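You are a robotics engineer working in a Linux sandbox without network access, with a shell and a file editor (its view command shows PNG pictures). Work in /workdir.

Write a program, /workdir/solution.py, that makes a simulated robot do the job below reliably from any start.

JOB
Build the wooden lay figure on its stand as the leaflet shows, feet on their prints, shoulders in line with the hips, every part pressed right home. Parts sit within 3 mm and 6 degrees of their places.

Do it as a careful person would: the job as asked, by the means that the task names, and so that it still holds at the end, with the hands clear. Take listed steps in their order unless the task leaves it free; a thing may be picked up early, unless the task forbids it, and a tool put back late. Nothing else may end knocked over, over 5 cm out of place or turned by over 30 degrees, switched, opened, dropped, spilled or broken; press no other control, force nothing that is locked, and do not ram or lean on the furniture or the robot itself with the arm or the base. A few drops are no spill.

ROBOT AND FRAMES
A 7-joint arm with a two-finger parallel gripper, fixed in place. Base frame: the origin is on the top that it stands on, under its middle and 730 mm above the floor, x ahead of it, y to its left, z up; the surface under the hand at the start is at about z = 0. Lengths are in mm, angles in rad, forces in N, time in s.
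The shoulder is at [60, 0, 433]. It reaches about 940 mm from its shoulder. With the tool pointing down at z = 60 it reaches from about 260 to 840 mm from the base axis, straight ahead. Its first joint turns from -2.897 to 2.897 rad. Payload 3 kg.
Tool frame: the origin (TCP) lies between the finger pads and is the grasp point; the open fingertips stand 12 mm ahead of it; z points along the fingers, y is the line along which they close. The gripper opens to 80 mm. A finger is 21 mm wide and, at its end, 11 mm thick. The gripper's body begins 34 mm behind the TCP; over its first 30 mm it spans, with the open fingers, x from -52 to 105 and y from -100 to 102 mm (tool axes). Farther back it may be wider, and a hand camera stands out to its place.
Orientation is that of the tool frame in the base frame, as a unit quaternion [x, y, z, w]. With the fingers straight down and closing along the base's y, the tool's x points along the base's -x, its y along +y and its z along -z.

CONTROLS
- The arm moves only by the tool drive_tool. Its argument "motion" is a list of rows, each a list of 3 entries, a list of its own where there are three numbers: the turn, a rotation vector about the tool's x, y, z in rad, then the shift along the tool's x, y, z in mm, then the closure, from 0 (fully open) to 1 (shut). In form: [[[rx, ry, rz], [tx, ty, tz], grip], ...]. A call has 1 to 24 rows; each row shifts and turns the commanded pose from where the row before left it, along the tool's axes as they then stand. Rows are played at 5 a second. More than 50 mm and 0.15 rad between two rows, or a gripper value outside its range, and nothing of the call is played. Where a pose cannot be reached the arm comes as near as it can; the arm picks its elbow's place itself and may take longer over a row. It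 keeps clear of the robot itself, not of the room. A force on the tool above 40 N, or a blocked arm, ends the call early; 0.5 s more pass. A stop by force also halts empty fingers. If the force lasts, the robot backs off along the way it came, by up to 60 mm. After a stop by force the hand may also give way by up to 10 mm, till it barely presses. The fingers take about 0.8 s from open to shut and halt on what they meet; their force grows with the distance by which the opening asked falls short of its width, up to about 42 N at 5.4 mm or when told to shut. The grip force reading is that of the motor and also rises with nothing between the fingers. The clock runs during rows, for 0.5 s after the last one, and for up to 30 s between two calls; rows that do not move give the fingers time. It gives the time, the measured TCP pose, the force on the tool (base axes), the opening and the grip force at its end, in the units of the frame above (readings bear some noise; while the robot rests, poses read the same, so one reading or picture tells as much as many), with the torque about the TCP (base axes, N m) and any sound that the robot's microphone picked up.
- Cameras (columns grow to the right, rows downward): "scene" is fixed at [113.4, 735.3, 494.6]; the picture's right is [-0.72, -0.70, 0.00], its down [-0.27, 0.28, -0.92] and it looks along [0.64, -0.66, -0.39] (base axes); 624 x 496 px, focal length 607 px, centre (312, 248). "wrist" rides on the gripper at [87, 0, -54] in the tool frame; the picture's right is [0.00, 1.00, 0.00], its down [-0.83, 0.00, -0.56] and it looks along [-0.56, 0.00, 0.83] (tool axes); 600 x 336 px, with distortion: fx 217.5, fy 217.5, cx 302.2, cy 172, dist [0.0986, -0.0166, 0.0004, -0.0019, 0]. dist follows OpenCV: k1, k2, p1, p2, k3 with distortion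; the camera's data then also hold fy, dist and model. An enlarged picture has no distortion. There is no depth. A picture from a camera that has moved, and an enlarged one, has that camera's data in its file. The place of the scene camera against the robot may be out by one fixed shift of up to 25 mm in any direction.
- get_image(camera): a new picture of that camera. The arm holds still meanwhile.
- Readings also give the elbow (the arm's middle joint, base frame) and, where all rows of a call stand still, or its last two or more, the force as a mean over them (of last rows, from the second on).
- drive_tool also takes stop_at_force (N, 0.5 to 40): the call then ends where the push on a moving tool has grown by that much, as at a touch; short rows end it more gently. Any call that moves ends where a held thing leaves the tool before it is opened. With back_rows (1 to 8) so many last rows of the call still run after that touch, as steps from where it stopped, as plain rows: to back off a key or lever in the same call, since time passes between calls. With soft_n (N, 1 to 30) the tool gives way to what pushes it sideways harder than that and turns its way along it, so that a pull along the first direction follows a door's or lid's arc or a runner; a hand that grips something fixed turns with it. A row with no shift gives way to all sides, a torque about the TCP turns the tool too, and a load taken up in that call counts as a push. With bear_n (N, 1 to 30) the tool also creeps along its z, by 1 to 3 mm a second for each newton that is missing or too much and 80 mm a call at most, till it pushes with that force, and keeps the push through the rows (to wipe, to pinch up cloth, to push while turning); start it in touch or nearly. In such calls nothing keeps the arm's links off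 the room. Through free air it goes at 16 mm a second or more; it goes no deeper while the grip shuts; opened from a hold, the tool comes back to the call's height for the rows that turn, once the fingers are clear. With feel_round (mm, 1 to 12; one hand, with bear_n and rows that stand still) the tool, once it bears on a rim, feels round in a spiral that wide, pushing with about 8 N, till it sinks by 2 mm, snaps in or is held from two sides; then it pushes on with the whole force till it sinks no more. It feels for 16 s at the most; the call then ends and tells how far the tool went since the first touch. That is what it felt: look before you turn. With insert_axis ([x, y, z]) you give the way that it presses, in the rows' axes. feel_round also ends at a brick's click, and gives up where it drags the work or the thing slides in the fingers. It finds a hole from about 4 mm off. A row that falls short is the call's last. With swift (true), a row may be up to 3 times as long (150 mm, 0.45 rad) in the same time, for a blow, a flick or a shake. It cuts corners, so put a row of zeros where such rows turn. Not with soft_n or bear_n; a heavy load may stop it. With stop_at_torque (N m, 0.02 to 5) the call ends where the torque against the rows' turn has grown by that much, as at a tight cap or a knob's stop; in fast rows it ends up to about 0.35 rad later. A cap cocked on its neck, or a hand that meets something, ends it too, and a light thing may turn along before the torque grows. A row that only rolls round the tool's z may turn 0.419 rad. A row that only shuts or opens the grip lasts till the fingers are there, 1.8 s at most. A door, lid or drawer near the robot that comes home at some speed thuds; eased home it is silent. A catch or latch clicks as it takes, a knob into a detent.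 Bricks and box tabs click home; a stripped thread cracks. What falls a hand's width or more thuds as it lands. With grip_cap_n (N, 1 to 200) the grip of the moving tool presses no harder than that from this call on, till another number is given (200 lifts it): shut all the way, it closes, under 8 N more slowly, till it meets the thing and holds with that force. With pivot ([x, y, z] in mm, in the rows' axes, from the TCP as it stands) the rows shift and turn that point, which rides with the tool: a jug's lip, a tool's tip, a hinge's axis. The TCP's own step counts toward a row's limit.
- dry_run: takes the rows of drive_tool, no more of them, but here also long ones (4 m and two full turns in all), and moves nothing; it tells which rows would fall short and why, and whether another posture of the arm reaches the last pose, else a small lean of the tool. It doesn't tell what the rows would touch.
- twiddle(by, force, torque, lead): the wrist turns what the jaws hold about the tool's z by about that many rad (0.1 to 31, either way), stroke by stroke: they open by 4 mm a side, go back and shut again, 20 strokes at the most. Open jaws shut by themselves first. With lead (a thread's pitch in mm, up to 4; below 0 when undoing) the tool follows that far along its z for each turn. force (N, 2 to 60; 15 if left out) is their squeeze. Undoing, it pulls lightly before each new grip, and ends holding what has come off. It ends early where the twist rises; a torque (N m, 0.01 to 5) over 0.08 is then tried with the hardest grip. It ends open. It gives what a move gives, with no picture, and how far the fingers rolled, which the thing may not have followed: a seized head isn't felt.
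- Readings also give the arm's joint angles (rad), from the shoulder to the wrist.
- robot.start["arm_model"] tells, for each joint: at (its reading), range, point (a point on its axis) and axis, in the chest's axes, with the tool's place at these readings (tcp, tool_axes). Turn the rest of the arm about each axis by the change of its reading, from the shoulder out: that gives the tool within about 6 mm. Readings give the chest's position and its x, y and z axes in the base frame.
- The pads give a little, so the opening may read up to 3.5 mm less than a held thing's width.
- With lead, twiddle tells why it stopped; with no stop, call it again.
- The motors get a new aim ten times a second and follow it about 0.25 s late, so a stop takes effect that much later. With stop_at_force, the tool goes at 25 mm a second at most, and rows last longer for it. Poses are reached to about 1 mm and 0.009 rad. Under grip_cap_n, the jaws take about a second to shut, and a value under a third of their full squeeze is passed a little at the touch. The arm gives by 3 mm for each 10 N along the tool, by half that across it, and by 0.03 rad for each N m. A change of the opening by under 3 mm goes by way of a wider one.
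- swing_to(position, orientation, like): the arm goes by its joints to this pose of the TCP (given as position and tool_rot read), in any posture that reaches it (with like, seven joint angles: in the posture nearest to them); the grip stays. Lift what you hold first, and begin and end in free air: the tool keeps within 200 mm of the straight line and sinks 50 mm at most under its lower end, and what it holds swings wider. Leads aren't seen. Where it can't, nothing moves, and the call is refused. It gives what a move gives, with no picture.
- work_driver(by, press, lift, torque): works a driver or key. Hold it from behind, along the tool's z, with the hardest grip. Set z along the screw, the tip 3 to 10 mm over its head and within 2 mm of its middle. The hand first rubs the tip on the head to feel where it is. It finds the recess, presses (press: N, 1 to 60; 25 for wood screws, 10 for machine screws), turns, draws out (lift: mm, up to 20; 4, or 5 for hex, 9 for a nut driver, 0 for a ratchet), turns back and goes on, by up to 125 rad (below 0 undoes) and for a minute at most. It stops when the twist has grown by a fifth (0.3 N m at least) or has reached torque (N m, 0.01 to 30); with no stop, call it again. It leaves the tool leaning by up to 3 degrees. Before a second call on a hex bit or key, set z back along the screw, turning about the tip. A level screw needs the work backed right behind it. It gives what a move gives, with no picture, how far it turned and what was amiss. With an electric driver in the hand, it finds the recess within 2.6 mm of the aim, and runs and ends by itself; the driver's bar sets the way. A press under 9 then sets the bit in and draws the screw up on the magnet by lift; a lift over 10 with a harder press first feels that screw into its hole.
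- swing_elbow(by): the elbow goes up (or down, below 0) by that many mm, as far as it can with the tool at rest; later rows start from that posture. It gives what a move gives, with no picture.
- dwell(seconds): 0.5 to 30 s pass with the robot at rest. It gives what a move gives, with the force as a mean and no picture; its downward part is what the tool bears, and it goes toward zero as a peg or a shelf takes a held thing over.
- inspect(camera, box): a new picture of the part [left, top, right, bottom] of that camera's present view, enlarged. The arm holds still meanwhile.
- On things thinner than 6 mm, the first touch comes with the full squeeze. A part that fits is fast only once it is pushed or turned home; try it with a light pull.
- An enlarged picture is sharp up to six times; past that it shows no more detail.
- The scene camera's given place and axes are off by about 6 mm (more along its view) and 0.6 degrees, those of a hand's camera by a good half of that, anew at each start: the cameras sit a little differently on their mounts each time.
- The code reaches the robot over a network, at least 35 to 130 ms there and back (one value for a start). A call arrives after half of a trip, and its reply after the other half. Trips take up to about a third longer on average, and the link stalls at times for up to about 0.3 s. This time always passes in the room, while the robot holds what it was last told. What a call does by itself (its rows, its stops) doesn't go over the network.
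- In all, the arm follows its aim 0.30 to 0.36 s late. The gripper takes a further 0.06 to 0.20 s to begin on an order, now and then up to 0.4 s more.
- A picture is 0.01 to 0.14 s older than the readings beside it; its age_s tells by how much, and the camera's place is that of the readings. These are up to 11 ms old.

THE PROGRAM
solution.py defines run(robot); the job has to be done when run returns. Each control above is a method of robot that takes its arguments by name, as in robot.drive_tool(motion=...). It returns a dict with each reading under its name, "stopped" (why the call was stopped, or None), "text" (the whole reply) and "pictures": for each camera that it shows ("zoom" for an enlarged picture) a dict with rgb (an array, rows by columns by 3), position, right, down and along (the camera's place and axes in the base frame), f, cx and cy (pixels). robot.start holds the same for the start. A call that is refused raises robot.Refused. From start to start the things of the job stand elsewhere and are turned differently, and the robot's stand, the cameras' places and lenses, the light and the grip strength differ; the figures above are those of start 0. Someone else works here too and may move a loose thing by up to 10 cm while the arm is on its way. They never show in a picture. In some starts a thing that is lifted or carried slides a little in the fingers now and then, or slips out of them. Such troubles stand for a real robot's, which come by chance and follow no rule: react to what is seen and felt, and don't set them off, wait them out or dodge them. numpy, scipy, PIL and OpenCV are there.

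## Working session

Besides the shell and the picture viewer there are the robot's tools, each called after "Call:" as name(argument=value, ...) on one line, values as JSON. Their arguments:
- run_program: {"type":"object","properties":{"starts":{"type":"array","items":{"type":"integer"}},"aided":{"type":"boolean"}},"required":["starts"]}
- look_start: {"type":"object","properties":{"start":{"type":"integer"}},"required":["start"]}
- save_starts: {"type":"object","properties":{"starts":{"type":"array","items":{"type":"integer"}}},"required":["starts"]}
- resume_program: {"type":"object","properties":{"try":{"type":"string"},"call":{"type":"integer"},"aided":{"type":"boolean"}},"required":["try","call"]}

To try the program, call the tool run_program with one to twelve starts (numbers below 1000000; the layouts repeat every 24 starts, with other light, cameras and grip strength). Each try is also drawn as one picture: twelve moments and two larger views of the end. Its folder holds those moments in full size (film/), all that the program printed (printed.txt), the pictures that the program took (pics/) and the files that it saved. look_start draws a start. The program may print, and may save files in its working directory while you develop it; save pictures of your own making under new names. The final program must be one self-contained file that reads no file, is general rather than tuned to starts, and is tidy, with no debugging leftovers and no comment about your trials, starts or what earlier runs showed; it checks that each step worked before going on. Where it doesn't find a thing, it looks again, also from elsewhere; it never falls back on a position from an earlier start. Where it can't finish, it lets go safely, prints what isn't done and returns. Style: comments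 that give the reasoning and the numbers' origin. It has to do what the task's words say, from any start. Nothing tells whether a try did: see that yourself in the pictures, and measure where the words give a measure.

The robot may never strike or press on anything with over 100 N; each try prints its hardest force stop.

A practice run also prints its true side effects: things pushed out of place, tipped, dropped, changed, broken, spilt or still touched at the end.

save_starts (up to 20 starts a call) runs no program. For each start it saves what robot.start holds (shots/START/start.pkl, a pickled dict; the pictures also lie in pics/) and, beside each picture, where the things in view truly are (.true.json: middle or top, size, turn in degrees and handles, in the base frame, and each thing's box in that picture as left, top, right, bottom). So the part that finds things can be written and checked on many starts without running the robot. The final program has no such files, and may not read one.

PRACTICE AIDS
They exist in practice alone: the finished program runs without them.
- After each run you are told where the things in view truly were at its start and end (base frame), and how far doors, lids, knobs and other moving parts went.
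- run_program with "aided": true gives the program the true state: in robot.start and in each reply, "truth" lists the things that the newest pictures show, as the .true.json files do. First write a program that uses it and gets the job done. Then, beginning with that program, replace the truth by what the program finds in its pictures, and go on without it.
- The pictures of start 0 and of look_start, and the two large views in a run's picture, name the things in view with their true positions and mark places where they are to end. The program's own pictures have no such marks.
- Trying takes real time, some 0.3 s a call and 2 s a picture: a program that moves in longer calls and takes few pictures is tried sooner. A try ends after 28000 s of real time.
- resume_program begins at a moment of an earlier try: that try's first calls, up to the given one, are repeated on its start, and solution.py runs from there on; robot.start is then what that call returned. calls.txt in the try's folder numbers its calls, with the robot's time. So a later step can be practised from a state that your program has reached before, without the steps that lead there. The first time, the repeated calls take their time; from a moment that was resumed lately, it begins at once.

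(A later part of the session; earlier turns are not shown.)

```bash
cd /workdir && cat src/c_fit.py exp/t2.py exp/t6.py exp/t7.py
```

```text
# ---------------------------------------------------------------------------
# Fitting shapes to the edges in pictures.
# ---------------------------------------------------------------------------
class View:
    """A picture without distortion, with the camera's pose and the hand's state at that moment."""

    def __init__(self, name, picture, eye, tool, opening):
        self.name, self.eye, self.tool, self.opening = name, eye, tool, opening
        self.rgb = np.asarray(picture["rgb"], np.uint8)
        self.f = picture["f"]
        self.middle = np.array([picture["cx"], picture["cy"]]) - 0.5  # pixel centres at whole numbers
        self.size = np.array(self.rgb.shape[1::-1])

    @cached_property
    def smooth(self):
        return cv2.GaussianBlur(self.rgb.astype(np.float32), (0, 0), 0.7)

    def project(self, points):
        local = apply(inv(self.eye), points)
        return self.f * local[..., :2] / np.maximum(local[..., 2:], 1) + self.middle

    def shows(self, pixels, border=0):
        return ((pixels >= border) & (pixels <= self.size - 1 - border)).all(-1)

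    def grain(self, point):
        """The size of a pixel at the point, in mm."""
        return apply(inv(self.eye), point)[2] / self.f

    def rays(self, pixels):
        flat = (np.asarray(pixels) - self.middle) / self.f
        return np.concatenate([flat, np.ones_like(flat[..., :1])], -1) @ self.eye[:3, :3].T

    def on_level(self, pixels, z):
        rays = self.rays(pixels)
        return self.eye[:3, 3] + rays * (z - self.eye[2, 3]) / np.minimum(rays[..., 2:], -1e-3)

    def draw(self, shape, where, stuffs=(LIGHT, DARK, STEEL), mask=None):
        """The shape's silhouette as a mask."""
        mask = np.zeros(self.rgb.shape[:2], np.uint8) if mask is None else mask
        blocks = [b for b, stuff in shape.blocks if stuff in stuffs]
        if blocks:
            pixels = np.clip(self.project(apply(where, np.concatenate(blocks))), -3e4, 3e4)
            for corners in np.split((pixels * 8).astype(np.int32), np.cumsum([len(b) for b in blocks])[:-1]):
                cv2.fillConvexPoly(mask, cv2.convexHull(corners), 1, shift=3)
        return mask

    def edges_across(self, pixels, normals, reach, stuff):
        """The four best edges on a line of +-reach pixels through each point: (offsets, strengths 0..1)."""
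        along = np.arange(-reach - 2, reach + 3)
        sideways = normals[:, ::-1] * [1, -1]
        colours = 0
        for aside in (-1.5, 0, 1.5):
            at = (pixels + aside * sideways)[:, None] + along[:, None] * normals[:, None]
            colours = colours + cv2.remap(self.smooth, at.astype(np.float32), None, cv2.INTER_LINEAR,
                                          borderMode=cv2.BORDER_REPLICATE) / 3
        light, warmth = colours.mean(2), colours[..., 0] - colours[..., 2]
        level = ndimage.uniform_filter1d(light, 9, axis=1)[:, 1:-1] + 25
        fall = warmth[:, :-2] - warmth[:, 2:]
        # Wood is warmer than nearly all that lies behind it, so a rise in warmth counts for less there.
        fall = np.where((stuff <= DARK)[:, None] & (fall < 0), 0.5 * fall, fall)
        slope = np.hypot(light[:, :-2] - light[:, 2:], 1.2 * fall) / level
        before, here, after = slope[:, :-2], slope[:, 1:-1], slope[:, 2:]
        peaks = np.where((here >= before) & (here > after), here, 0)
        best = np.argsort(-peaks, 1)[:, :4]
        before, here, after, peak = (np.take_along_axis(v, best, 1) for v in (before, here, after, peaks))
        between = np.clip(0.5 * (before - after) / np.minimum(before - 2 * here + after, -1e-9), -0.5, 0.5)
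        # A contrast of 8 % counts half: about that of the mat's grid lines; the parts' outlines have 30 % or more.
        return best - reach + between, peak ** 2 / (peak ** 2 + 0.08 ** 2) * np.sqrt(peak / (
            peak.max(1, keepdims=True) + 1e-9))


class Body:
    """A shape with a pose in the base frame or, when held, in the tool frame.

    `doubt` says how far the pose may be off: three shifts and three turns, in the axes `about`.
    """

    def __init__(self, shape, where, doubt=(5, 5, 5, 0.2, 0.2, 0.2), held=False, about=np.eye(4)):
        self.shape, self.pose, self.held = shape, where.copy(), held
        self.doubt, self.about, self.expected = np.array(doubt, float), about, where.copy()
        self.support, self.spread, self.seen = 0.0, self.doubt, 0

    def place_in(self, view):
        return view.tool @ self.pose if self.held else self.pose


def hidden(view, points, blockers):
    """Which points lie behind one of the blockers, each a shape with its pose."""
    eye, result = view.eye[:3, 3], np.zeros(len(points), bool)
    sight = unit(points - eye)
    for shape, place in blockers:
        if norm(np.cross(sight, apply(place, shape.centre) - eye)).min(initial=1e9) < shape.radius:
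            back = inv(place)
            result |= shape.hides(apply(back, eye), apply(back, points))
    return result


def outline_in(view, body, blockers, most=140):
    """The body's visible edge points: own coordinates, pixels, outward normals, weights and stuff."""
    where = body.place_in(view)
    own_eye = apply(inv(where), view.eye[:3, 3])
    k, lengths, rim = body.shape.outline(own_eye)
    points = apply(where, body.shape.points[k])
    pixels = view.project(points)
    run = np.cumsum(lengths * view.shows(pixels, 3))
    keep = np.unique(np.searchsorted(run, np.arange(0.5, most if run[-1] else 0) * run[-1] / most))  # evenly spread
    keep = keep[~body.shape.hides(own_eye, body.shape.points[k[keep]]) & ~hidden(view, points[keep], blockers)]
    k, rim, points, pixels = k[keep], rim[keep], points[keep], pixels[keep]
    tangents = unit(view.project(points + 0.1 * body.shape.tangents[k] @ where[:3, :3].T) - pixels)
    normals = tangents[:, ::-1] * [1, -1]
    outward = view.project(points + 0.1 * (body.shape.left[k] + body.shape.right[k]) @ where[:3, :3].T) - pixels
    normals *= np.where((normals * outward).sum(1) < 0, -1, 1)[:, None]
    stuff = np.where(rim, body.shape.stuff[k], MARK)
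    return body.shape.points[k], pixels, normals, np.where(rim, 1.0, 0.35), stuff


def fit(bodies, views, searches, others=(), cameras=None):
    """Move the bodies till their outlines lie on edges in all the views.

    `searches` gives, round by round, how many mm to look to either side. `others` only hide things.
    `cameras` maps a camera's name to the doubt in its own pose; the corrections found are returned.
    """
    cameras = cameras or {}
    names, first_view = list(cameras), 6 * (len(bodies) + len(cameras))
    fixes = {name: np.eye(4) for name in names}
    # Each view may also be displaced by the noise of the pose readings, about 0.1 mm.
    doubts = np.concatenate([b.doubt for b in bodies] + [cameras[n] for n in names] + [[0.12] * 2 * len(views)])
    prior = np.diag(1 / doubts ** 2)
    for search in searches:
        rows, offsets, strengths, weights, owners, grain = [], [], [], [], [], []
        for v, view in enumerate(views):
            hand = hand_blockers(view)
            for b, body in enumerate(bodies):
                blockers = hand + [(o.shape, o.place_in(view)) for o in [*bodies, *others] if o is not body]
                own, pixels, normals, weight, stuff = outline_in(view, body, blockers)
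                if len(own) < 5:
                    continue
                to_camera = inv(view.eye) @ body.place_in(view)
                x = apply(to_camera, own)
                mm = x[:, 2].mean() / view.f  # mm per pixel
                offset, strength = view.edges_across(pixels, normals, int(np.clip(search / mm, 2, 40)) + 1, stuff)
                push = np.c_[normals, -(normals * x[:, :2]).sum(1) / x[:, 2]] * (view.f * mm / x[:, 2:])
                row = np.zeros((len(own), len(doubts)))
                own_push = push @ (to_camera @ body.about)[:3, :3]
                row[:, 6 * b:6 * b + 6] = np.c_[own_push, np.cross(apply(inv(body.about), own), own_push)]
                if view.name in cameras:
                    c = 6 * (len(bodies) + names.index(view.name))
                    row[:, c:c + 6] = -np.c_[push, np.cross(x, push)]
                if not (body.held and view.name == "wrist"):
                    row[:, first_view + 2 * v:first_view + 2 * v + 2] = normals
                rows.append(row), offsets.append(offset * mm), strengths.append(strength), weights.append(weight)
                owners.append(np.full(len(own), b)), grain.append(np.full(len(own), np.hypot(0.12, 0.7 * mm)))
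        if not rows:
            break
        rows, offsets, strengths, weights, owners, grain = map(
            np.concatenate, (rows, offsets, strengths, weights, owners, grain))
        so_far = np.concatenate([unstep(inv(b.expected @ b.about) @ b.pose @ b.about) for b in bodies]
                                + [unstep(fixes[n]) for n in names] + [np.zeros(2 * len(views))])
        change = np.zeros(len(doubts))
        # Every edge near a point pulls on it; the window narrows so that the consistent ones win.
        for width in np.geomspace(0.6 * search, 0.15 * search, 8):
            width = np.maximum(width, grain)
            near = strengths * np.exp(-0.5 * ((offsets - (rows @ change)[:, None]) / width[:, None]) ** 2)
            total = near.sum(1) + 1e-9
            # Neighbouring points err together: about four of them tell as much as one.
            pull = weights * total / (total + 0.25) / (4 * width ** 2)
            info = rows.T @ (rows * pull[:, None]) + prior
            change = np.linalg.solve(info, rows.T @ (pull * (near * offsets).sum(1) / total) - prior @ so_far)
        miss = (offsets - (rows @ change)[:, None]) / (1.6 * grain[:, None])
        agree = (strengths * np.exp(-0.5 * miss ** 2)).max(1)
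        spread = np.sqrt(np.diag(np.linalg.inv(info)))
        for b, body in enumerate(bodies):
            body.pose = body.pose @ body.about @ step(change[6 * b:6 * b + 6]) @ inv(body.about)
            mine = weights * (owners == b)
            body.seen, body.spread = mine.sum(), spread[6 * b:6 * b + 6]
            body.support = (mine * agree).sum() / (mine.sum() + 5)
        for n, name in enumerate(names):
            fix = step(change[6 * (len(bodies) + n):][:6])
            fixes[name] = fixes[name] @ fix
            for view in views:
                if view.name == name:
                    view.eye = view.eye @ fix
    return fixes


# ---- dev tail
import pickle, time, traceback, builtins
np.set_printoptions(suppress=True, precision=2, linewidth=170)
def fmt(m): return str(np.round(m[:3,3],2))+str(np.round(Rotation.from_matrix(m[:3,:3]).as_euler('ZYX',degrees=True),1))
def dumpv(vs): return [dict(name=v.name,pic=dict(jpg=cv2.imencode('.jpg',v.rgb,[1,95])[1],f=v.f,cx=v.middle[0]+.5,cy=v.middle[1]+.5),eye=v.eye,tool=v.tool,opening=v.opening) for v in vs]
_run=run
MOST_SETBACKS=6
def run(controls):
    G={'calls':0,'truth':{},'clock':0}; D={'ev':[],'start':{k:v for k,v in controls.start.items()}}
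    def state(w): return dict(bench=w.bench,stand=w.stand,leaflet=w.leaflet,table=w.table,built=list(w.built),loose=[(p.kind,p.pose,p.sure) for p in w.loose or []],strays=w.strays,held=w.held and (w.held.kind,w.held.pose),tool=w.robot.tool,q=w.robot.q,opening=w.robot.opening,mount=w.robot.mount,scene_eye=w.robot.scene_eye,shunned=list(w.shunned))
    def P(*a): print('#%d t%.0f'%(G['calls'],G['clock']),*a)
    class Spy:
        def __getattr__(s,n):
            f=getattr(controls,n)
            if n in('start','Refused'): return f
            def g(**k):
                G['calls']+=1
                try: r=f(**k)
                except controls.Refused as e: P('  REFUSED',np.array(k.get('like',0)),np.array(k.get('position',0))); raise
                G['clock']=r.get('clock',G['clock'])
                if n=='swing_to' and abs(np.array(r['joint angles'])-k['like'])[[1,3,4,5,6]].max()>.25: P('  POSTURE',np.array(k['like']),np.array(r['joint angles'])-k['like'])
                if n=='inspect' and r.get('truth'): G['truth']=r['truth']; D['ev'].append(('truth',G['calls'],r['truth']))
                extra=[l for l in r['text'].splitlines() if l.startswith('heard') or 'short' in l]
                if n=='inspect':
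                    if extra: P('    . inspect',extra)
                else:
                    if r['stopped'] or extra or norm(np.array(r['force']))>3 and not G.get('pressing'): P('    .',n,(r['stopped'] or '')[:50],'F',r['force'],'w',r['grip_width'],extra)
                return r
            return g
    def wrap(cls,name,after=None,before=None):
        f=getattr(cls,name)
        def g(self,*a,**k):
            if before: before(self,*a,**k)
            t=time.process_time(); r=f(self,*a,**k)
            if after: after(self,r,time.process_time()-t,*a,**k)
            return r
        setattr(cls,name,g)
    def tl(m): return np.degrees(np.arccos(np.clip(-m[2,2],-1,1)))
    views=[]
    wrap(Robot,'look',lambda s,r,t,*a,**k:views.append(r))
    def dump(tag,w): D['ev'].append((tag,G['calls'],state(w),dumpv(views))); views.clear()
    wrap(World,'calibrate_wrist',lambda w,r,t:(P('bench',fmt(w.bench)),dump('cal',w)))
    wrap(World,'find_leaflet',lambda w,r,t:(P('leaflet',w.leaflet is not None),dump('leaflet',w)))
    wrap(World,'survey',lambda w,r,t:(P('survey %.0fs'%t,len(w.loose),'of',len(w.wanted()),'strays',len(w.strays),' '.join('%s%s%s%s'%(p.kind,'' if p.sure else '?','' if p.pose[2,2]>.95 else '_',np.round(p.middle()[:2]).astype(int)) for p in w.loose)),dump('survey',w)))
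    wrap(World,'align_scene',lambda w,r,t:(P('scene',w.scene_aligned,np.round(w.robot.scene_eye[:3,3]-controls.start['pictures']['scene']['position'],1)),dump('scene',w)))
    wrap(World,'refit',lambda w,r,t,p:(P('  refit %.2f'%r.support,np.round(r.middle()-p.middle(),1)),dump('refit',w)))
    def bf(b,m):
        P('FETCH',m.part.kind,np.round(m.part.middle()),'cost %.1f w%.0f c%d,%d t%d>%d skew %.0f to'%(m.cost,m.width,m.contact[0],m.contact[2],tl(m.take.tool),tl(m.leave.tool),np.degrees(norm(rotvec(inv(m.first)@m.final)))),np.round(m.leave.place[:3,3])); dump('fetch',b.world)
    wrap(Builder,'fetch',lambda b,r,t,m:P('  lifted w',b.robot.opening),bf)
    def am(b,r,t,at_figure=False):
        h=b.world.held; d=h.pose@b.move.final
        P('  measure %.2f'%h.support,'slide',np.round(apply(d,b.move.contact)-b.move.contact,1),np.round(np.degrees(rotvec(d)),1),'w',b.robot.opening,('fig %.2f/%d stand %s y%.1f'%(*b.figure_support,np.round((inv(b.world.bench)@b.world.stand)[:3,3],1),np.degrees(heading(inv(b.world.bench)@b.world.stand)))) if at_figure else ''); dump('measure',b.world)
    wrap(Builder,'measure',am)
    def tru(b):
        w=b.world; o=[]
        for t in (G['truth']['things'] if isinstance(G['truth'],dict) and 'things' in G['truth'] else G['truth']):
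            c=apply(inv(w.stand),t['centre'])
            if norm(c[:2])<50 and c[2]>0 and w.built[-1][0] in t['name']: o.append('%s%s y%.1f t%.1f'%(t['name'].split()[-1],np.round(c,1),(t['yaw']-np.degrees(heading(w.stand)))%360-180,t.get('tilt',0)))
        P('  TRUE',' | '.join(o))
    wrap(Builder,'mount',None,lambda b,s:P('  mount cost %.1f tilt %.0f'%(s.cost,tl(s.tool))))
    wrap(Builder,'leave_on',lambda b,r,t,h,s:(P('  HOME',b.world.built[-1][0],len(b.world.built),'open',b.open_joints()),G['truth'] and tru(b)))
    def aj(w,r,t,V,first):
        parts,base=r; o=[]
        for p in parts:
            h=min((h for k,hs in STEPS for h in hs if k==p.kind),key=lambda h:norm((base.pose@h-p.pose)[:3,3])); d=unstep(inv(base.pose@h)@p.pose)
            o.append('%s %.2f/%d %s %.1f'%(p.kind,p.support,p.seen,np.round(d[:3],1),np.degrees(norm(d[3:]))))
        P('  judge base %.2f'%base.support,' | '.join(o),'AMISS '+w.amiss[0].kind if w.amiss else ''); dump('judge',w)
    wrap(World,'judge',aj)
    wrap(Builder,'reseat',None,lambda b,p,h:P('RESEAT',p.kind))
    Builder.trace=lambda b,a:G.setdefault('tr',[]).append('%.1f:%.0f,%.0f,%.0f'%(a,*b.robot.force))
    wrap(Builder,'press',lambda b,r,t,*a:P('  press',r,' '.join(G.pop('tr'))))
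    def bg(r,q): G['gq']=q
    wrap(Builder,'press',lambda *a:G.update(pressing=0),lambda *a:G.update(pressing=1))
    wrap(Builder,'set_down',None,lambda b:P('  PARK'))
    wrap(Builder,'choose',lambda b,r,t:t>15 and P('choose cpu %.0f'%t))
    wrap(Builder,'clear_ahead',lambda b,r,t:t>1 and P('ahead cpu %.0f'%t,r and r.part.kind))
    adv=Builder.advance
    def advance(b):
        G['b']=b
        try: adv(b)
        except Trouble: dump('trouble',b.world); P('TROUBLE'); raise
    Builder.advance=advance
    try: _run(Spy())
    except Exception: print(traceback.format_exc())
    finally:
        dump('end',G['b'].world); P('END built',len(G['b'].world.built),'setbacks',G['b'].setbacks,'open',G['b'].open_joints(),'cpu %.0f'%time.process_time()); pickle.dump(D,open('log.pkl','wb')); print("\n"*2500)
def run(controls):
    name,b,w,R,L,T=restore(controls)
    def push(tag,levels):
        for n in levels:
            R.bear(n)
            if 'snap' in L('%s push %d'%(tag,n)): return True
    def pull(n=5):
        for i in range(n):
            R.drive(shift(0,0,.8)@R.tool)
            if 'pop' in L('pull'): break
    Builder.trace=lambda b,a:L('   trace %.1f'%a)
    T0=R.tool.copy()
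    T('foot','shin'); push('off',(2,1)); pull(7); T('foot','shin'); push('again',(2,2,4,6,8,12,4)); T('foot','shin')
    w.built.append(('shin',w.due()[1][0])); w.held=None; R.open_to(34); R.feel_to(shift(0,0,90)@R.tool,8); L('let go')
    R.open_to(0)
    for x in (14.4,-14.4):
        rot=turn(-np.radians(40)*EX)@turn(np.pi/2*EZ)@DOWN
        rot=max((rot,rot@HALF_TURN),key=lambda r:r[2,0])
        low=min((np.array([s*7,0,12.3]) for s in (1,-1)),key=lambda p:apply(rot,p)[2])
        goal=w.stand@shift(x,19,8.3)@rot@shift(*-low)
        out=shift(0,0,25)@goal@shift(0,0,-70); q,s=R.kinematics.solve(out); print(s,w.space().hand_gap(shift(0,0,12)@goal,0))
        w.travel(w.space(),out,q[0]); R.feel_to(shift(0,0,10)@goal,8); R.settle(shift(0,0,10)@goal,low); R.drive(shift(0,0,-2)@goal,1.5,stop_at_force=2); L('touch')
        push('toe',(3,6,10,14,18)); T('foot','shin'); R.drive(shift(0,0,15)@R.tool,5); R.drive(out,10); L('off')
    R.open_to(34)
    for dx in (0,-28.8):
        t=shift(*w.stand[:3,0]*dx)@T0; out=shift(0,0,90)@t; w.travel(w.space(),out,R.kinematics.solve(out)[0][0]); R.feel_to(t,8); R.settle(t,np.zeros(3)); R.open_to(0); L('gripped'); pull(8); T('foot','shin'); push('again',(2,2,2,4,6,8,12,4)); R.open_to(34); R.feel_to(shift(0,0,90)@R.tool,8)
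    print('\n'*2500)

np.set_printoptions(suppress=True, precision=2, linewidth=170)
def run(c):
    r=Robot.__new__(Robot); r.controls=c; r.latched=0; r.closure=1.0
    rep=c.dwell(seconds=.5); r.read(rep); T0=r.tool.copy(); print(T0,rep['moment'])
    def show(tag):
        rep=c.get_image(camera='wrist'); T=rep['truth']
        print(tag,(r.tool-T0)[:3,3],np.degrees(rotvec(r.tool@inv(T0))),r.force,r.opening,' '.join('%s%s y%.0f t%.0f'%(u['name'].split()[-1],u['centre'],u['yaw'],u['tilt']) for u in T if any(k in u['name'] for k in('arm','mat'))),r.stopped or '')
    show('start'); c.inspect(camera='wrist',box=[200,150,400,262]); c.get_image(camera='scene')
    r.play(r.pause(4),soft_n=1); show('relax')
    for i in range(3):
        r.drive(shift(0,0,7)@r.tool,2,stop_at_force=8,soft_n=1); show('lift')
    print('\n'*2500)
```

View /workdir/runs/038_start6/pics/507_zoom.png

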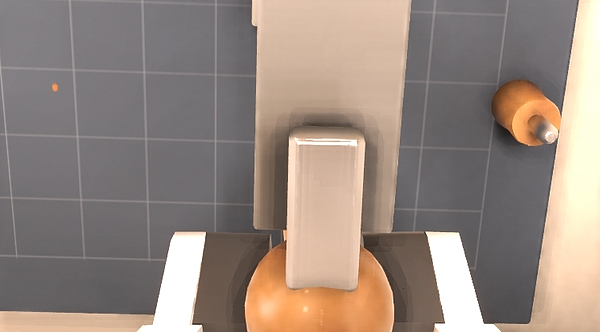

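```bash
cd /workdir && for d in runs/028* runs/030* runs/032*; do echo "== $d"; grep -A6 "FETCH arm" $d/printed.txt | grep -v "^--" | grep -E "FETCH|refit|lifted|measure|stopped|drive_tool|TROUBLE" | cut -c1-150 | head -12; done 2>/dev/null | head -190
```

```text
== runs/028_start0
#382 t714 FETCH arm [402.  15.  73.] cost 1.1 w18 c3,2 t9>12 skew 0 to [613. 100. 258.]
#388 t730   refit 0.60 [-0.4  0.5 -0. ]
#392 t740   lifted w 16.0
#394 t740   measure 0.68 slide [ 0.8 -0.3 -0.1] [ 0.5 -1.1 -0.7] w 16.0 
#399 t747   measure 0.70 slide [ 1.5 -0.2 -0.3] [ 0.7 -1.2 -0.8] w 16.0 
#402 t750   measure 0.67 slide [ 1.3 -0.2 -0.3] [ 0.5 -1.1 -0.7] w 16.0 fig 0.69/110 stand [0.1 0.3 0.5] y0.2
#418 t771 FETCH arm [479.  15.  73.] cost 0.4 w15 c0,2 t9>7 skew 0 to [649. 100. 258.]
#424 t781   refit 0.69 [-0.3 -0.3  0.1]
#428 t792   lifted w 16.5
#430 t792   measure 0.71 slide [-0.1 -0.6  0.1] [-0.2 -0.3 -1.8] w 16.5 
#436 t801   measure 0.60 slide [-0.1 -0.8 -0.2] [ 0.3 -0.6 -1.5] w 16.5 
#439 t804   measure 0.60 slide [ 0.  -0.7 -0.2] [ 0.6 -0.7 -0.8] w 16.5 fig 0.58/114 stand [0.6 0.  0.3] y-0.3
== runs/028_start19
#343 t587 FETCH arm [402.  16.  73.] cost 1.2 w18 c-3,2 t10>11 skew 0 to [611. 100. 257.]
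#350 t605   refit 0.70 [-0.3 -0.7  0.1]
#355 t617   lifted w 16.2
#357 t617   measure 0.75 slide [-0.4 -0.2 -0.3] [-0.1  0.1 -0.5] w 16.2 
#361 t622   measure 0.69 slide [-0.1 -0.2 -0.4] [ 0.6 -0.4 -0.1] w 16.2 
#364 t624   measure 0.67 slide [-0.2 -0.1 -0.2] [ 1.  -0.7  0.6] w 16.2 fig 0.72/121 stand [-0.5  1.1 -0.9] y0.0
#374 t638 FETCH arm [479.  15.  73.] cost 0.4 w15 c0,2 t9>7 skew 0 to [647. 101. 257.]
#380 t649   refit 0.55 [-1.  -0.3  0.1]
#385 t661   lifted w 16.3
#387 t661   measure 0.67 slide [-0.3  0.3  0.1] [ 0.1  0.4 -3.2] w 16.3 
#393 t669   measure 0.61 slide [-0.6  0.2  0.6] [ 0.1  0.6 -3.2] w 16.3 
#396 t671   measure 0.60 slide [0.  0.3 0.7] [-0.1  1.1 -3.4] w 16.3 fig 0.57/95 stand [-0.5  0.5 -0.8] y-0.4
== runs/028_start3
#407 t661 FETCH arm [ 276. -114.   14.] cost 3.2 w15 c0,7 t12>15 skew 0 to [419. 108.  17.]
#413 t702   refit 0.57 [ 1.1 -0.6 -0.4]
#419 t716   lifted w 13.5
#421 t716   measure 0.64 slide [-0.4 -0.4  1.9] [ 1.9 -0.1 -2.4] w 13.5 
#429 t742     . drive_tool stopped in row 6: the force on the tool changed by F [0.0, 0.1, 0.2] w 13.3 []
#467 t804 FETCH arm [466. 125.  16.] cost 5.0 w14 c6,7 t3>90 skew 0 to [598.   1. 257.]
#473 t828   refit 0.74 [-1.1  0.3 -0.1]
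#477 t837   lifted w 12.2
#479 t837   measure 0.76 slide [ 0.1 -0.   1.2] [-0.4  0.2  0.3] w 12.2 
#490 t859   measure 0.47 slide [ 1.2  0.3 -0.7] [  1.  -11.4   0.9] w 12.6 
#493 t863 TROUBLE
#645 t1122 FETCH arm [466. 126.  16.] cost 4.9 w14 c6,7 t2>90 skew 0 to [598.   0. 258.]
== runs/028_start9
#383 t669 FETCH arm [252. 115.  73.] cost 1.2 w15 c0,2 t18>17 skew 0 to [498. 200. 257.]
#391 t685 TROUBLE
#422 t727 FETCH arm [252. 115.  73.] cost 1.2 w15 c0,2 t19>17 skew 0 to [498. 200. 257.]
#428 t762 TROUBLE
#461 t806 FETCH arm [252. 115.  73.] cost 1.2 w15 c0,2 t19>17 skew 0 to [498. 200. 257.]
#468 t828 TROUBLE
#505 t882 FETCH arm [252. 115.  73.] cost 1.2 w15 c0,2 t18>17 skew 0 to [497. 200. 257.]
#510 t907 TROUBLE
#558 t976 FETCH arm [252. 115.  73.] cost 1.2 w15 c0,2 t19>17 skew 0 to [498. 200. 257.]
#566 t994 TROUBLE
== runs/030_start1
== runs/030_start2
#412 t706 FETCH arm [422. 205.  15.] cost 6.1 w15 c3,10 t13>15 skew 28 to [219. 373.  17.]
#419 t743   refit 0.70 [-0.1 -0.3 -0.4]
#424 t754   lifted w 13.3
#427 t756   measure 0.72 slide [-0.  -0.2  1.5] [ 1.6 -1.2 -0.9] w 13.3 
#472 t837 FETCH arm [241. 419.  16.] cost 5.0 w14 c6,7 t2>90 skew 0 to [423. 423. 257.]
#478 t868   refit 0.78 [-0.1 -0.8 -0.2]
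#484 t881   lifted w 12.6
#486 t881   measure 0.76 slide [-1.3 -0.2  1.1] [-5.7  0.4 -1.3] w 12.6 
#526 t950 FETCH arm [239. 417.  15.] cost 5.0 w13 c3,8 t29>61 skew 0 to [398. 397. 257.]
#533 t982   refit 0.76 [-0.2  0.5 -0.2]
#534 t984     . drive_tool  F [0.3, 0.1, 3.6] w 29.3 []
#537 t992   lifted w 10.3
== runs/030_start4
#236 t408 FETCH arm [246. 298.  16.] cost 2.4 w15 c0,8 t18>20 skew 0 to [249. 433.  17.]
#242 t426   refit 0.76 [-0.  -0.4 -0.2]
#247 t436   lifted w 13.7
#249 t436   measure 0.70 slide [-0.2 -0.2  1.5] [-4.6 -1.5 -1.1] w 13.7 
#254 t449     . drive_tool  F [-1.5, -1.6, 2.9] w 13.7 []
#464 t766 FETCH arm [202. 450.  15.] cost 4.9 w13 c0,8 t4>90 skew 0 to [326. 398. 257.]
#471 t790   refit 0.76 [-0.  -0.1  0. ]
#478 t802   lifted w 11.4
#480 t802   measure 0.78 slide [ 0.6 -0.   0.6] [ 0.8 -1.  -0.2] w 11.4 
#485 t811   measure 0.71 slide [ 0.6 -0.1  0.6] [ 0.9 -1.3 -0.2] w 11.4 
#488 t813   measure 0.71 slide [ 0.7 -0.1  0.5] [ 0.7 -0.9 -0.1] w 11.4 fig 0.71/107 stand [-0.5  0.5  0.4] y-0.1
#505 t834 FETCH arm [292. 243.  73.] cost 0.6 w15 c0,2 t9>7 skew 0 to [351. 421. 258.]
== runs/030_start5
#390 t662 FETCH arm [309. 118.  73.] cost 1.4 w18 c6,2 t22>23 skew 0 to [396. 326. 258.]
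#396 t680   refit 0.55 [-0.1  0.7 -0. ]
#401 t692   lifted w 16.2
#403 t692   measure 0.74 slide [-0.4 -0.2  0.1] [ 0.5 -0.1 -0.6] w 16.2 
#407 t696   measure 0.76 slide [-0.5 -0.2  0.1] [ 0.5 -0.2 -0.7] w 16.2 
#432 t724 FETCH arm [363. 172.  73.] cost 0.5 w15 c0,2 t9>7 skew 0 to [422. 354. 257.]
#439 t739   refit 0.55 [-0.1 -1.1  0.2]
#444 t751   lifted w 16.4
#446 t751   measure 0.71 slide [-0.7 -0.6  0.2] [-0.1 -0.5  2. ] w 16.4 
#451 t758   measure 0.70 slide [-0.6 -0.6  0. ] [-0.  -0.5  1.9] w 16.4 
== runs/030_start6
#396 t658 FETCH arm [252. 115.  73.] cost 1.2 w15 c0,2 t19>17 skew 0 to [497. 200. 257.]
#407 t677     . drive_tool  F [-0.6, -0.7, -0.4] w 31.2 ["out of reach, approached as far as the arm can: row 1 (row 1: the arm would meet the robot's
#437 t726 FETCH arm [252. 115.  73.] cost 1.5 w15 c0,2 t1>3 skew 0 to [461. 200. 257.]
#442 t758   refit 0.57 [ 1.2 -0.9 -0. ]
#449 t771   lifted w 16.0
#451 t771   measure 0.70 slide [-1.7  0.4  0. ] [-0.2 -2.5  0.3] w 16.0 
== runs/030_start7
#452 t825 FETCH arm [523.  27.  16.] cost 5.0 w13 c-3,8 t30>61 skew 0 to [597. 100. 258.]
#459 t847   refit 0.71 [ 0.7  0.1 -0.1]
#463 t858   lifted w 10.8
#465 t858   measure 0.67 slide [-0.5  0.1  0.1] [-0.7 -0.6  0. ] w 10.8 
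#473 t871   measure 0.65 slide [-2.9 -0.   1.3] [-0.8 -1.1 -2.2] w 10.6 
#476 t873   measure 0.62 slide [-2.3 -0.5  0.5] [-0.8 -0.9 -1.3] w 10.6 fig 0.74/140 stand [-0.5  0.4  0.4] y-0.2
#491 t893 FETCH arm [352.  15.  73.] cost 1.4 w18 c-6,2 t22>23 skew 0 to [560. 101. 258.]
#498 t907   refit 0.71 [-0.  -0.6  0.1]
#503 t918   lifted w 16.2
#505 t918   measure 0.76 slide [0.6 0.1 0.3] [ 0.3 -0.6 -3.4] w 16.2 
#510 t925   measure 0.66 slide [0.6 0.1 0.1] [ 0.4 -0.7 -3.2] w 16.2 
#513 t927   measure 0.64 slide [0.5 0.1 0.3] [ 0.3 -0.5 -3.2] w 16.2 fig 0.65/102 stand [-1.3 -0.5  0.4] y0.6
== runs/030_start8
#381 t656 FETCH arm [239. 128.  15.] cost 5.4 w15 c0,8 t30>32 skew 14 to [431. 322.  17.]
#388 t687   refit 0.76 [ 0.   0.1 -0.1]
#394 t699   lifted w 13.5
#396 t699   measure 0.73 slide [-2.  -0.1 -0.3] [ 1.   0.  -3.3] w 13.5 
#400 t711     . drive_tool stopped in row 6: the force on the tool changed by F [-0.7, 0.5, 0.2] w 13.5 []
#438 t771 FETCH arm [414. 276.  15.] cost 4.8 w13 c0,7 t2>90 skew 0 to [512. 150. 258.]
#444 t800   refit 0.75 [-0.1 -0.3 -0.4]
#449 t811   lifted w 10.4
#451 t811   measure 0.75 slide [0.2 0.  0.1] [-0.2  0.2 -0.5] w 10.4 
#457 t825   measure 0.68 slide [ 0.2 -0.   0.2] [ 0.3 -0.2 -0.7] w 10.4 
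#460 t827   measure 0.68 slide [0.3 0.  0.1] [ 0.1  0.2 -0.4] w 10.4 fig 0.76/101 stand [ 0.6 -0.5  0.2] y-0.1
#475 t846 FETCH arm [378.  66.  73.] cost 0.8 w15 c0,2 t9>7 skew 0 to [547. 149. 257.]
== runs/030_start9
#431 t813 FETCH arm [252. 115.  73.] cost 1.3 w15 c0,5 t19>17 skew 0 to [498. 199. 258.]
#443 t834     . drive_tool  F [0.4, 0.1, 0.5] w 31.3 ["out of reach, approached as far as the arm can: row 1 (row 1: the arm would meet the robot's bo
#475 t877 FETCH arm [252. 115.  73.] cost 1.5 w15 c0,2 t1>3 skew 0 to [462. 199. 258.]
#481 t904   refit 0.57 [0.1 0.6 0.1]
#486 t914   lifted w 16.5
#488 t914   measure 0.69 slide [ 0.2 -1.3 -1.1] [ 0.7 -1.9  4.8] w 16.5 
#518 t962 FETCH arm [329. 115.  73.] cost 1.1 w15 c0,2 t9>7 skew 0 to [499. 200. 258.]
#523 t975   refit 0.58 [-0.8 -0.1  0.1]
#528 t986   lifted w 16.6
#530 t986   measure 0.69 slide [ 0.4 -0.3 -0.3] [ 0.1 -2.1 -1.9] w 16.6 
#537 t995   measure 0.67 slide [ 0.4 -0.3 -0.1] [-0.  -2.  -2.1] w 16.6 
#540 t998   measure 0.67 slide [-0.2 -0.2  0.2] [ 0.7 -1.4 -3.4] w 16.6 fig 0.64/86 stand [-0.2 -0.5  0.5] y0.5
== runs/032_start1
#411 t781 FETCH arm [380. 118.  73.] cost 1.3 w18 c-3,2 t10>12 skew 0 to [469. 327. 257.]
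#418 t798   refit 0.76 [ 0.3 -0.5  0. ]
#424 t811   lifted w 16.7
#426 t811   measure 0.76 slide [ 0.2  0.1 -0.2] [-0.2  1.3 -3.8] w 16.7 
#431 t818   measure 0.69 slide [-0.2 -0.1 -0.1] [-0.4  1.4 -3.6] w 16.7 
#434 t821   measure 0.70 slide [-0.4  0.   0.1] [-0.1  1.8 -3.4] w 16.7 fig 0.74/113 stand [ 0.4  0.1 -0.2] y-0.2
#456 t846 FETCH arm [434. 172.  73.] cost 0.4 w15 c0,2 t9>7 skew 0 to [494. 352. 257.]
#463 t859   refit 0.54 [-0.7 -0.5  0.1]
#469 t872   lifted w 16.4
#471 t872   measure 0.65 slide [-1.3 -0.1 -0.4] [-0.3 -3.5  1.8] w 16.4 
#477 t890   measure 0.68 slide [-0.5 -0.  -0.6] [-0.1 -3.8  1.5] w 16.4 
#480 t893   measure 0.68 slide [-0.8  0.  -0.3] [ 0.5 -3.3  0.8] w 16.4 fig 0.64/81 stand [ 0.4  0.4 -0. ] y0.7
== runs/032_start10
#401 t734 FETCH arm [494. -23.  15.] cost 2.2 w15 c0,10 t7>0 skew 0 to [497. 272.  17.]
#408 t760   refit 0.66 [ 0.1  0.2 -0.3]
#416 t774   lifted w 13.6
#418 t774   measure 0.72 slide [-0.3  0.1  0.7] [ 0.4 -0.6  0.7] w 13.6 
#467 t862 FETCH arm [481. 226.  16.] cost 4.8 w13 c0,7 t2>90 skew 0 to [562.  99. 257.]
#474 t903   refit 0.73 [ 0.5 -0.3 -0.3]
#482 t917   lifted w 11.3
#484 t917   measure 0.72 slide [0.1 0.1 1.8] [ 1.3  0.2 -0.5] w 11.3 
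#493 t934   measure 0.73 slide [0.  0.1 2. ] [ 1.6  0.3 -0.4] w 11.3 
#496 t937   measure 0.72 slide [-0.   0.1  2.1] [ 1.6  0.3 -0.4] w 11.4 fig 0.64/42 stand [-0.5 -0.3  0.1] y0.9
== runs/032_start11
#355 t615 FETCH arm [352.  16.  73.] cost 1.3 w18 c-6,2 t22>23 skew 0 to [563. 101. 257.]
#362 t633   refit 0.71 [-0.2 -1.1  0.2]
#366 t643   lifted w 16.3
#368 t643   measure 0.75 slide [-0.2 -0.1  0.1] [ 0.1  2.1 -3.8] w 16.3 
#372 t648   measure 0.75 slide [-0.4 -0.3  0.2] [-0.1  2.1 -4. ] w 16.3 
#375 t650   measure 0.68 slide [-0.5 -0.3  0.2] [-0.1  2.3 -4. ] w 16.3 fig 0.73/110 stand [ 0.6  0.6 -0.1] y-0.0
#390 t670 FETCH arm [429.  15.  73.] cost 0.4 w15 c0,2 t9>7 skew 0 to [599. 100. 257.]
#397 t686   refit 0.75 [-0.6 -0.3  0. ]
#402 t698   lifted w 16.6
#404 t698   measure 0.75 slide [ 0.3 -0.6 -0.1] [ 0.5  1.1 -1.8] w 16.6 
#410 t708   measure 0.66 slide [ 0.6 -0.7 -0.3] [-0.1  0.2 -2.7] w 16.6 
#413 t710   measure 0.63 slide [ 0.6 -0.7 -0.2] [-0.2 -0.  -2.2] w 16.6 fig 0.69/101 stand [ 0.2  0.3 -0. ] y0.2
== runs/032_start12
#348 t616 FETCH arm [238. 260.  74.] cost 1.4 w18 c3,2 t9>12 skew 0 to [326. 468. 258.]
#355 t638   refit 0.64 [ 0.5 -0.3  0. ]
#359 t649   lifted w 15.6
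#361 t649   measure 0.73 slide [ 1.   0.1 -0.2] [ 0.1  3.5 -1. ] w 15.6 
#365 t653   measure 0.74 slide [0.6 0.1 0.1] [ 0.1  4.  -1. ] w 15.6 
#368 t656   measure 0.63 slide [0.7 0.3 0.1] [-0.1  4.6 -1.9] w 15.6 fig 0.73/109 stand [-0.6  0.1  0.2] y-1.2
#386 t688 FETCH arm [292. 314.  74.] cost 0.4 w15 c0,2 t9>7 skew 0 to [353. 493. 259.]
#393 t700   refit 0.78 [ 0.7 -0.4 -0.1]
#401 t715   lifted w 16.4
#403 t715   measure 0.76 slide [-0.5 -0.3  0.6] [ 1.   0.1 -0.5] w 16.4 
#409 t725   measure 0.69 slide [-0.5 -0.4  0.6] [ 0.3 -0.7 -1.5] w 16.4 
#412 t728   measure 0.68 slide [-0.3 -0.4  0.3] [ 0.7 -0.6 -0.6] w 16.4 fig 0.70/88 stand [-0.5  0.3  0.4] y-0.8
== runs/032_start13
#406 t706 FETCH arm [252.  16.  74.] cost 1.7 w15 c0,2 t1>3 skew 0 to [498. 100. 257.]
#413 t729   refit 0.55 [ 0.4 -0.7  0. ]
#420 t744   lifted w 16.3
#422 t744   measure 0.67 slide [-1.1  0.2 -0.6] [ 0.5 -2.8  1. ] w 16.3 
#430 t759   measure 0.73 slide [-1.4 -0.1 -0.2] [ 0.2 -3.5  1.2] w 16.3 
```

```bash
cd /workdir && cat src/g_parts.py | head -120; ls runs/038_start6/pics | tail; cat runs/038_start6/printed.txt | head -40
```

```text
# ---------------------------------------------------------------------------
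# Finding the loose parts: which pixels show wood, what volume fits those
# pixels in all the views, and which part in which pose fits that volume.
# ---------------------------------------------------------------------------
class Part(Body):
    """A piece of the figure. `sure` says whether its kind and pose are beyond doubt."""

    def __init__(self, kind, where, doubt=FIXED, pinch=None):
        """The doubt is in the base's axes about its middle or, if it is held, in the tool's about the `pinch`."""
        pivot = apply(where, SHAPES[kind].centre) if pinch is None else pinch
        super().__init__(SHAPES[kind], where, doubt, pinch is not None, inv(where) @ shift(*pivot))
        self.kind, self.sure, self.likely, self.merit = kind, False, False, 0.0

    def middle(self):
        return apply(self.pose, self.shape.centre)

    def twins(self, count=12):
        """Poses in which it looks just the same."""
        spins = circle(LOOKALIKES.get(self.kind, count))
        if len(spins) == count:  # a round part: begin with its y level, as fingers would close on it
            spins = spins + np.arctan2(self.pose[2, 1], self.pose[2, 0])
        return self.pose @ turn(np.outer(spins, EZ))

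    def like(self, other, within):
        """Whether the other is of its kind and has no point more than `within` mm from its place on this one."""
        corners = np.c_[self.shape.corners, np.ones(len(self.shape.corners))].T
        return self.kind == other.kind and np.linalg.norm((self.twins(36) - other.pose) @ corners, axis=1).max(1).min() < within


def table_edges(views, bench):
    """The table's low and high corner in the bench's frame: beyond its edges the colour changes."""
    table, images = np.array([MAT_LOW - 400.0, MAT_HIGH + 400.0]), [warmth(view) for view in views]
    beyond = np.arange(14, 300, 3)
    for side, axis in ((1, 0), (1, 1), (0, 0)):  # the fourth edge is hidden by the leaflet
        edge = (MAT_LOW, MAT_HIGH)[side][axis] + (2 * side - 1) * beyond
        lines = grid(edge, np.linspace(MAT_LOW[1 - axis], MAT_HIGH[1 - axis], 40), [TABLE_LEVEL])
        lines = apply(bench, lines[:, [axis, 1 - axis, 2]]).reshape(len(beyond), -1, 3)
        colours = np.concatenate([sample(view, image, lines) for view, image in zip(views, images)], 1)
        rise = colours - colours[0]
        changed = (rise > 0.12).sum(1) > 0.6 * np.isfinite(rise).sum(1) + 5
        if changed.any():
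            table[side, axis] = edge[np.argmax(changed)]
    return table


def evidence(view, world):
    """For each pixel: up to 1 if it shows loose wood, down to -1 if it shows none, 0 if there is no telling."""
    pixels, bench, table = np.dstack(np.meshgrid(*map(np.arange, view.size))), world.bench, world.table
    high, low = (apply(inv(bench), view.on_level(pixels, bench[2, 3] + z)) for z in (MAT_LEVEL, TABLE_LEVEL))
    covered, misleading, disc = np.zeros((3, *pixels.shape[:2]), np.uint8)
    for shape, where in hand_blockers(view) + [(b.shape, b.place_in(view)) for b in world.fixtures() + world.in_hand()]:
        for mask in {DISC: [disc], LEAFLET: [misleading], RACK: [covered]}.get(shape, [covered, misleading]):
            view.draw(shape, where, mask=mask)
    covered, misleading, disc = (cv2.dilate(mask, np.ones((5, 5))) > 0 for mask in (covered, misleading, disc))
    desk = ((low[..., :2] > table[0] + 5) & (low[..., :2] < table[1] - 5)).all(-1) & ~misleading
    image, (red, light, blue) = warmth(view), np.moveaxis(view.smooth, 2, 0)
    mat, bare = on_mat(high, -5) & ~covered & ~disc, desk & ~on_mat(high, 12) & ~covered & ~disc
    if (mat | bare).sum() < 3000:
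        return np.zeros(image.shape, np.float32)
    plain = np.percentile(image[bare], 30) if bare.sum() > 1500 else np.percentile(image[mat], 30) + 0.38
    # Shade warms the table a little and glare cools it, so its warmth is taken at each brightness.
    levels = np.arange(0, 256, 10)
    curve = [image[bare & (abs(light - level) < 6)] for level in levels]
    curve = [min(np.percentile(c, 40), plain + 0.12 * (1 - level / 255)) if len(c) > 100 else plain
             for c, level in zip(curve, levels)]
    lead = np.interp(light, [110, 255], [0.38, 0.1])  # wood is that much warmer than an equally bright table
    wood = (image - np.interp(light, levels, curve) - 0.45 * lead) / (0.25 * lead)
    if mat.sum() > 1500:  # on the dark mat, brightness gives away even the wood that glare has bleached
        dark, cool = np.percentile(light[mat], 50), np.percentile(image[mat], 40)
        wood = np.where(mat, np.maximum((image - cool - 0.5) / 0.15, (light - 0.5 * dark - 115) / 25), wood)
    wood[disc] = 0
    if (disc & ~covered).sum() > 500:  # the disc is as warm as the parts, but they are yellower, by about 0.1
        hue = np.percentile(((light - blue) / np.maximum(red - blue, 1))[disc & ~covered], 40)
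        wood[disc] = (((light - blue - hue * (red - blue)) / (light + 20) - 0.05) / 0.035)[disc]
    wood = cv2.morphologyEx(np.clip(wood, -1, 1).astype(np.float32), cv2.MORPH_CLOSE, np.ones((5, 5)))  # pins, slots
    return np.where(wood > 0, wood * desk, wood * ~covered * np.where(light > 240, 0.4, 1)).astype(np.float32)


class Hull:
    """A grid in the bench's frame: near 1 where all the views see wood, near -1 where some see none."""

    CELL = 2.5

    def __init__(self, views, maps, world, low, high):
        self.origin, self.floor = np.array(low, float), world.floor
        count = ((np.array(high) - low) / self.CELL).astype(int) + 1
        sums = np.zeros((*count[::-1], 2), np.float32)
        for view, wood in zip(views, maps):
            both = np.dstack([np.maximum(wood, 0), np.maximum(-wood, 0)])
            lens = np.array([[view.f, 0, view.middle[0]], [0, view.f, view.middle[1]], [0, 0, 1]])
            for k in range(count[2]):
                level = inv(view.eye) @ world.bench @ shift(*self.origin + k * self.CELL * EZ)
                sums[k] += cv2.warpPerspective(both, lens @ (level[:3, [0, 1, 3]] * [self.CELL, self.CELL, 1]),
                                               count[:2].tolist(), flags=cv2.INTER_LINEAR | cv2.WARP_INVERSE_MAP)
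        yes, no = sums.T
        # Two views must agree on wood, and one clear sight through a cell outweighs two of wood.
        self.values = np.full(count, -1, np.float32)
        self.values[1:-1, 1:-1, 1:-1] = ((yes - 2.5 * no - 1.2) / (yes + 2.5 * no + 1.2))[1:-1, 1:-1, 1:-1]

    def at(self, points):
        cells = np.moveaxis(np.round((points - self.origin) / self.CELL).astype(int), -1, 0)
        return self.values.ravel()[np.ravel_multi_index(cells, self.values.shape, mode="clip")]

    def matters(self, blob):
        """A lump of over 0.8 cm3 (the neck has 2.3) that doesn't float."""
        return len(blob) * self.CELL ** 3 > 800 and (blob[:, 2] - self.floor(blob)).min() < 22

    def blobs(self):
        """The points of each lump, the largest first."""
        labels = ndimage.label(self.values > 0.1)[0]
        points, mine = np.argwhere(labels) * self.CELL + self.origin, labels[labels > 0]
        return sorted(filter(self.matters, (points[mine == k] for k in np.unique(mine))), key=len, reverse=True)

    def search(self, shape, lie, blob, chance):
        """The pose, at rest and about as `lie` has it, in which the shape fills the most of the blob: (mm3, pose).

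        Each round keeps the best of a few hundred poses and scatters new ones round them.
        """
508_scene.json
508_scene.png
510_wrist.json
510_wrist.png
512_wrist.json
512_wrist.png
514_wrist.json
514_wrist.png
516_wrist.json
516_wrist.png
[[  0.95   0.04   0.32 241.1 ]
 [  0.04  -1.     0.   114.4 ]
 [  0.32   0.01  -0.95 104.8 ]
 [  0.     0.     0.     1.  ]] [0.03, -0.1, -0.01]
start [0. 0. 0.] [0. 0. 0.] [-3.6  0.9  1. ] 13.5 arm[250.0, 114.0, 75.0] y-179 t2 arm[328.0, 115.0, 73.0] y0 t2 mat[480.0, 210.0, 59.0] y-180 t0 
relax [-0.2  0.2  0.2] [-0.09 -0.   -0.13] [-0.4 -0.9  0.5] 13.5 arm[249.0, 114.0, 75.0] y-179 t3 arm[328.0, 115.0, 73.0] y0 t2 mat[480.0, 210.0, 59.0] y-180 t0 
lift [-0.5 -0.1  1.4] [ 0.01 -0.34  0.  ] [-1.4 -0.5 -1.3] 13.3 arm[248.0, 114.0, 76.0] y-180 t4 arm[328.0, 115.0, 73.0] y0 t2 mat[480.0, 210.0, 59.0] y-180 t0 stopped in row 4: the force on the tool changed by as much as was asked; the commanded pose now lies on the row's line, as far along as the tool got
lift [-0.5 -0.1  1.8] [-0.09 -0.34 -0.13] [-1.2 -0.6 -2. ] 13.3 arm[248.0, 114.0, 77.0] y-180 t5 arm[328.0, 115.0, 73.0] y0 t2 mat[480.0, 210.0, 59.0] y-180 t0 stopped in row 4: the force on the tool changed by as much as was asked; the commanded pose now lies on the row's line, as far along as the tool got
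lift [-0.4  0.1  2.3] [-0.09 -0.34 -0.13] [-1.   0.1 -0.6] 13.3 arm[248.0, 114.0, 77.0] y-180 t5 arm[328.0, 115.0, 73.0] y0 t2 mat[480.0, 210.0, 59.0] y-180 t0 stopped in row 3: the force on the tool changed by as much as was asked; the commanded pose now lies on the row's line, as far along as the tool got
```

```bash
cd /workdir && for d in runs/028* runs/030* runs/032*; do echo "== $d $(grep -c pop $d/printed.txt) $(grep 'END' $d/printed.txt | cut -c1-80)"; grep -E "HOME.*open [1-9-]|pop" $d/printed.txt | cut -c1-170 | head -5; done 2>/dev/null
```

```text
== runs/028_start0 0 #542 t995 END built 13 setbacks 0 open 0 cpu 247
#86 t185   HOME foot 1 open 1
#119 t262   HOME foot 2 open 1
== runs/028_start19 0 #523 t861 END built 13 setbacks 0 open 0 cpu 142
== runs/028_start3 2 #938 t1681 END built 13 setbacks 2 open 1 cpu 478
#111 t215     . drive_tool  F [-0.2, -0.1, -0.3] w 13.5 ['heard: pop']
#117 t220   HOME foot 2 open 1
#139 t260     . drive_tool  F [0.1, 0.2, 3.1] w 16.6 ['heard: snap, pop']
#148 t269   HOME shin 3 open 2
#184 t318   HOME shin 4 open 1
== runs/028_start9 0 #566 t994 END built 9 setbacks 6 open 0 cpu 588
== runs/030_start1 0 #332 t763 END built 1 setbacks 6 open 0 cpu 323
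== runs/030_start2 1 #686 t1224 END built 13 setbacks 1 open 0 cpu 229
#148 t280     . drive_tool  F [-0.6, -0.4, 2.9] w 16.5 ['heard: pop']
#158 t290   HOME shin 3 open 2
#192 t338   HOME shin 4 open 2
== runs/030_start4 1 #631 t1013 END built 13 setbacks 1 open 0 cpu 177
#88 t180     . drive_tool  F [0.2, -0.4, 0.1] w 31.1 ['heard: pop']
#91 t184   HOME foot 1 open 1
#131 t243   HOME foot 2 open 2
#197 t358   HOME shin 3 open 1
== runs/030_start5 0 #568 t922 END built 13 setbacks 1 open 0 cpu 142
== runs/030_start6 0 #1121 t2172 END built 7 setbacks 6 open -2 cpu 537
#866 t1656   HOME pelvis 7 open -2
#1116 t2141   HOME pelvis 7 open -2
== runs/030_start7 0 #626 t1088 END built 13 setbacks 2 open 0 cpu 231
== runs/030_start8 1 #761 t1292 END built 13 setbacks 0 open 1 cpu 252
#143 t280     . drive_tool  F [1.2, -0.3, 2.8] w 16.5 ['heard: snap, pop']
#154 t292   HOME shin 3 open 1
#186 t339   HOME shin 4 open 1
#225 t423   HOME thigh 5 open 1
#263 t478   HOME thigh 6 open 1
== runs/030_start9 0 #653 t1162 END built 13 setbacks 3 open 0 cpu 337
== runs/032_start1 0 #583 t1055 END built 13 setbacks 0 open 0 cpu 255
== runs/032_start10 1 #942 t1864 END built 6 setbacks 6 open -2 cpu 594
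#94 t198     . drive_tool  F [0.4, -0.4, -0.6] w 30.9 ['heard: pop']
#97 t202   HOME foot 1 open 1
#132 t261   HOME foot 2 open 1
#165 t312   HOME shin 3 open 1
== runs/032_start11 0 #516 t882 END built 13 setbacks 0 open 0 cpu 149
== runs/032_start12 0 #517 t900 END built 13 setbacks 0 open 0 cpu 166
== runs/032_start13 2 #1017 t2093 END built 0 setbacks 6 open -6 cpu 740
#145 t274     . drive_tool  F [0.3, -0.2, 2.3] w 16.7 ['heard: snap, pop']
#154 t283   HOME shin 3 open 1
#184 t325     . drive_tool  F [0.5, -1.3, 2.6] w 16.6 ['heard: snap, pop']
#194 t336   HOME shin 4 open 2
#228 t407   HOME thigh 5 open 2
== runs/032_start14 0 #540 t883 END built 13 setbacks 0 open 0 cpu 159
== runs/032_start15 0 #887 t1683 END built 13 setbacks 0 open 0 cpu 410
== runs/032_start16 0 #526 t882 END built 13 setbacks 0 open 0 cpu 151
== runs/032_start17 0 #764 t1353 END built 13 setbacks 1 open 1 cpu 271
#150 t307   HOME foot 1 open 1
#183 t363   HOME foot 2 open 1
#219 t416   HOME shin 3 open 1
#258 t469   HOME shin 4 open 1
#297 t542   HOME thigh 5 open 1
== runs/032_start6 0 #650 t1358 END built 6 setbacks 6 open -2 cpu 766
```

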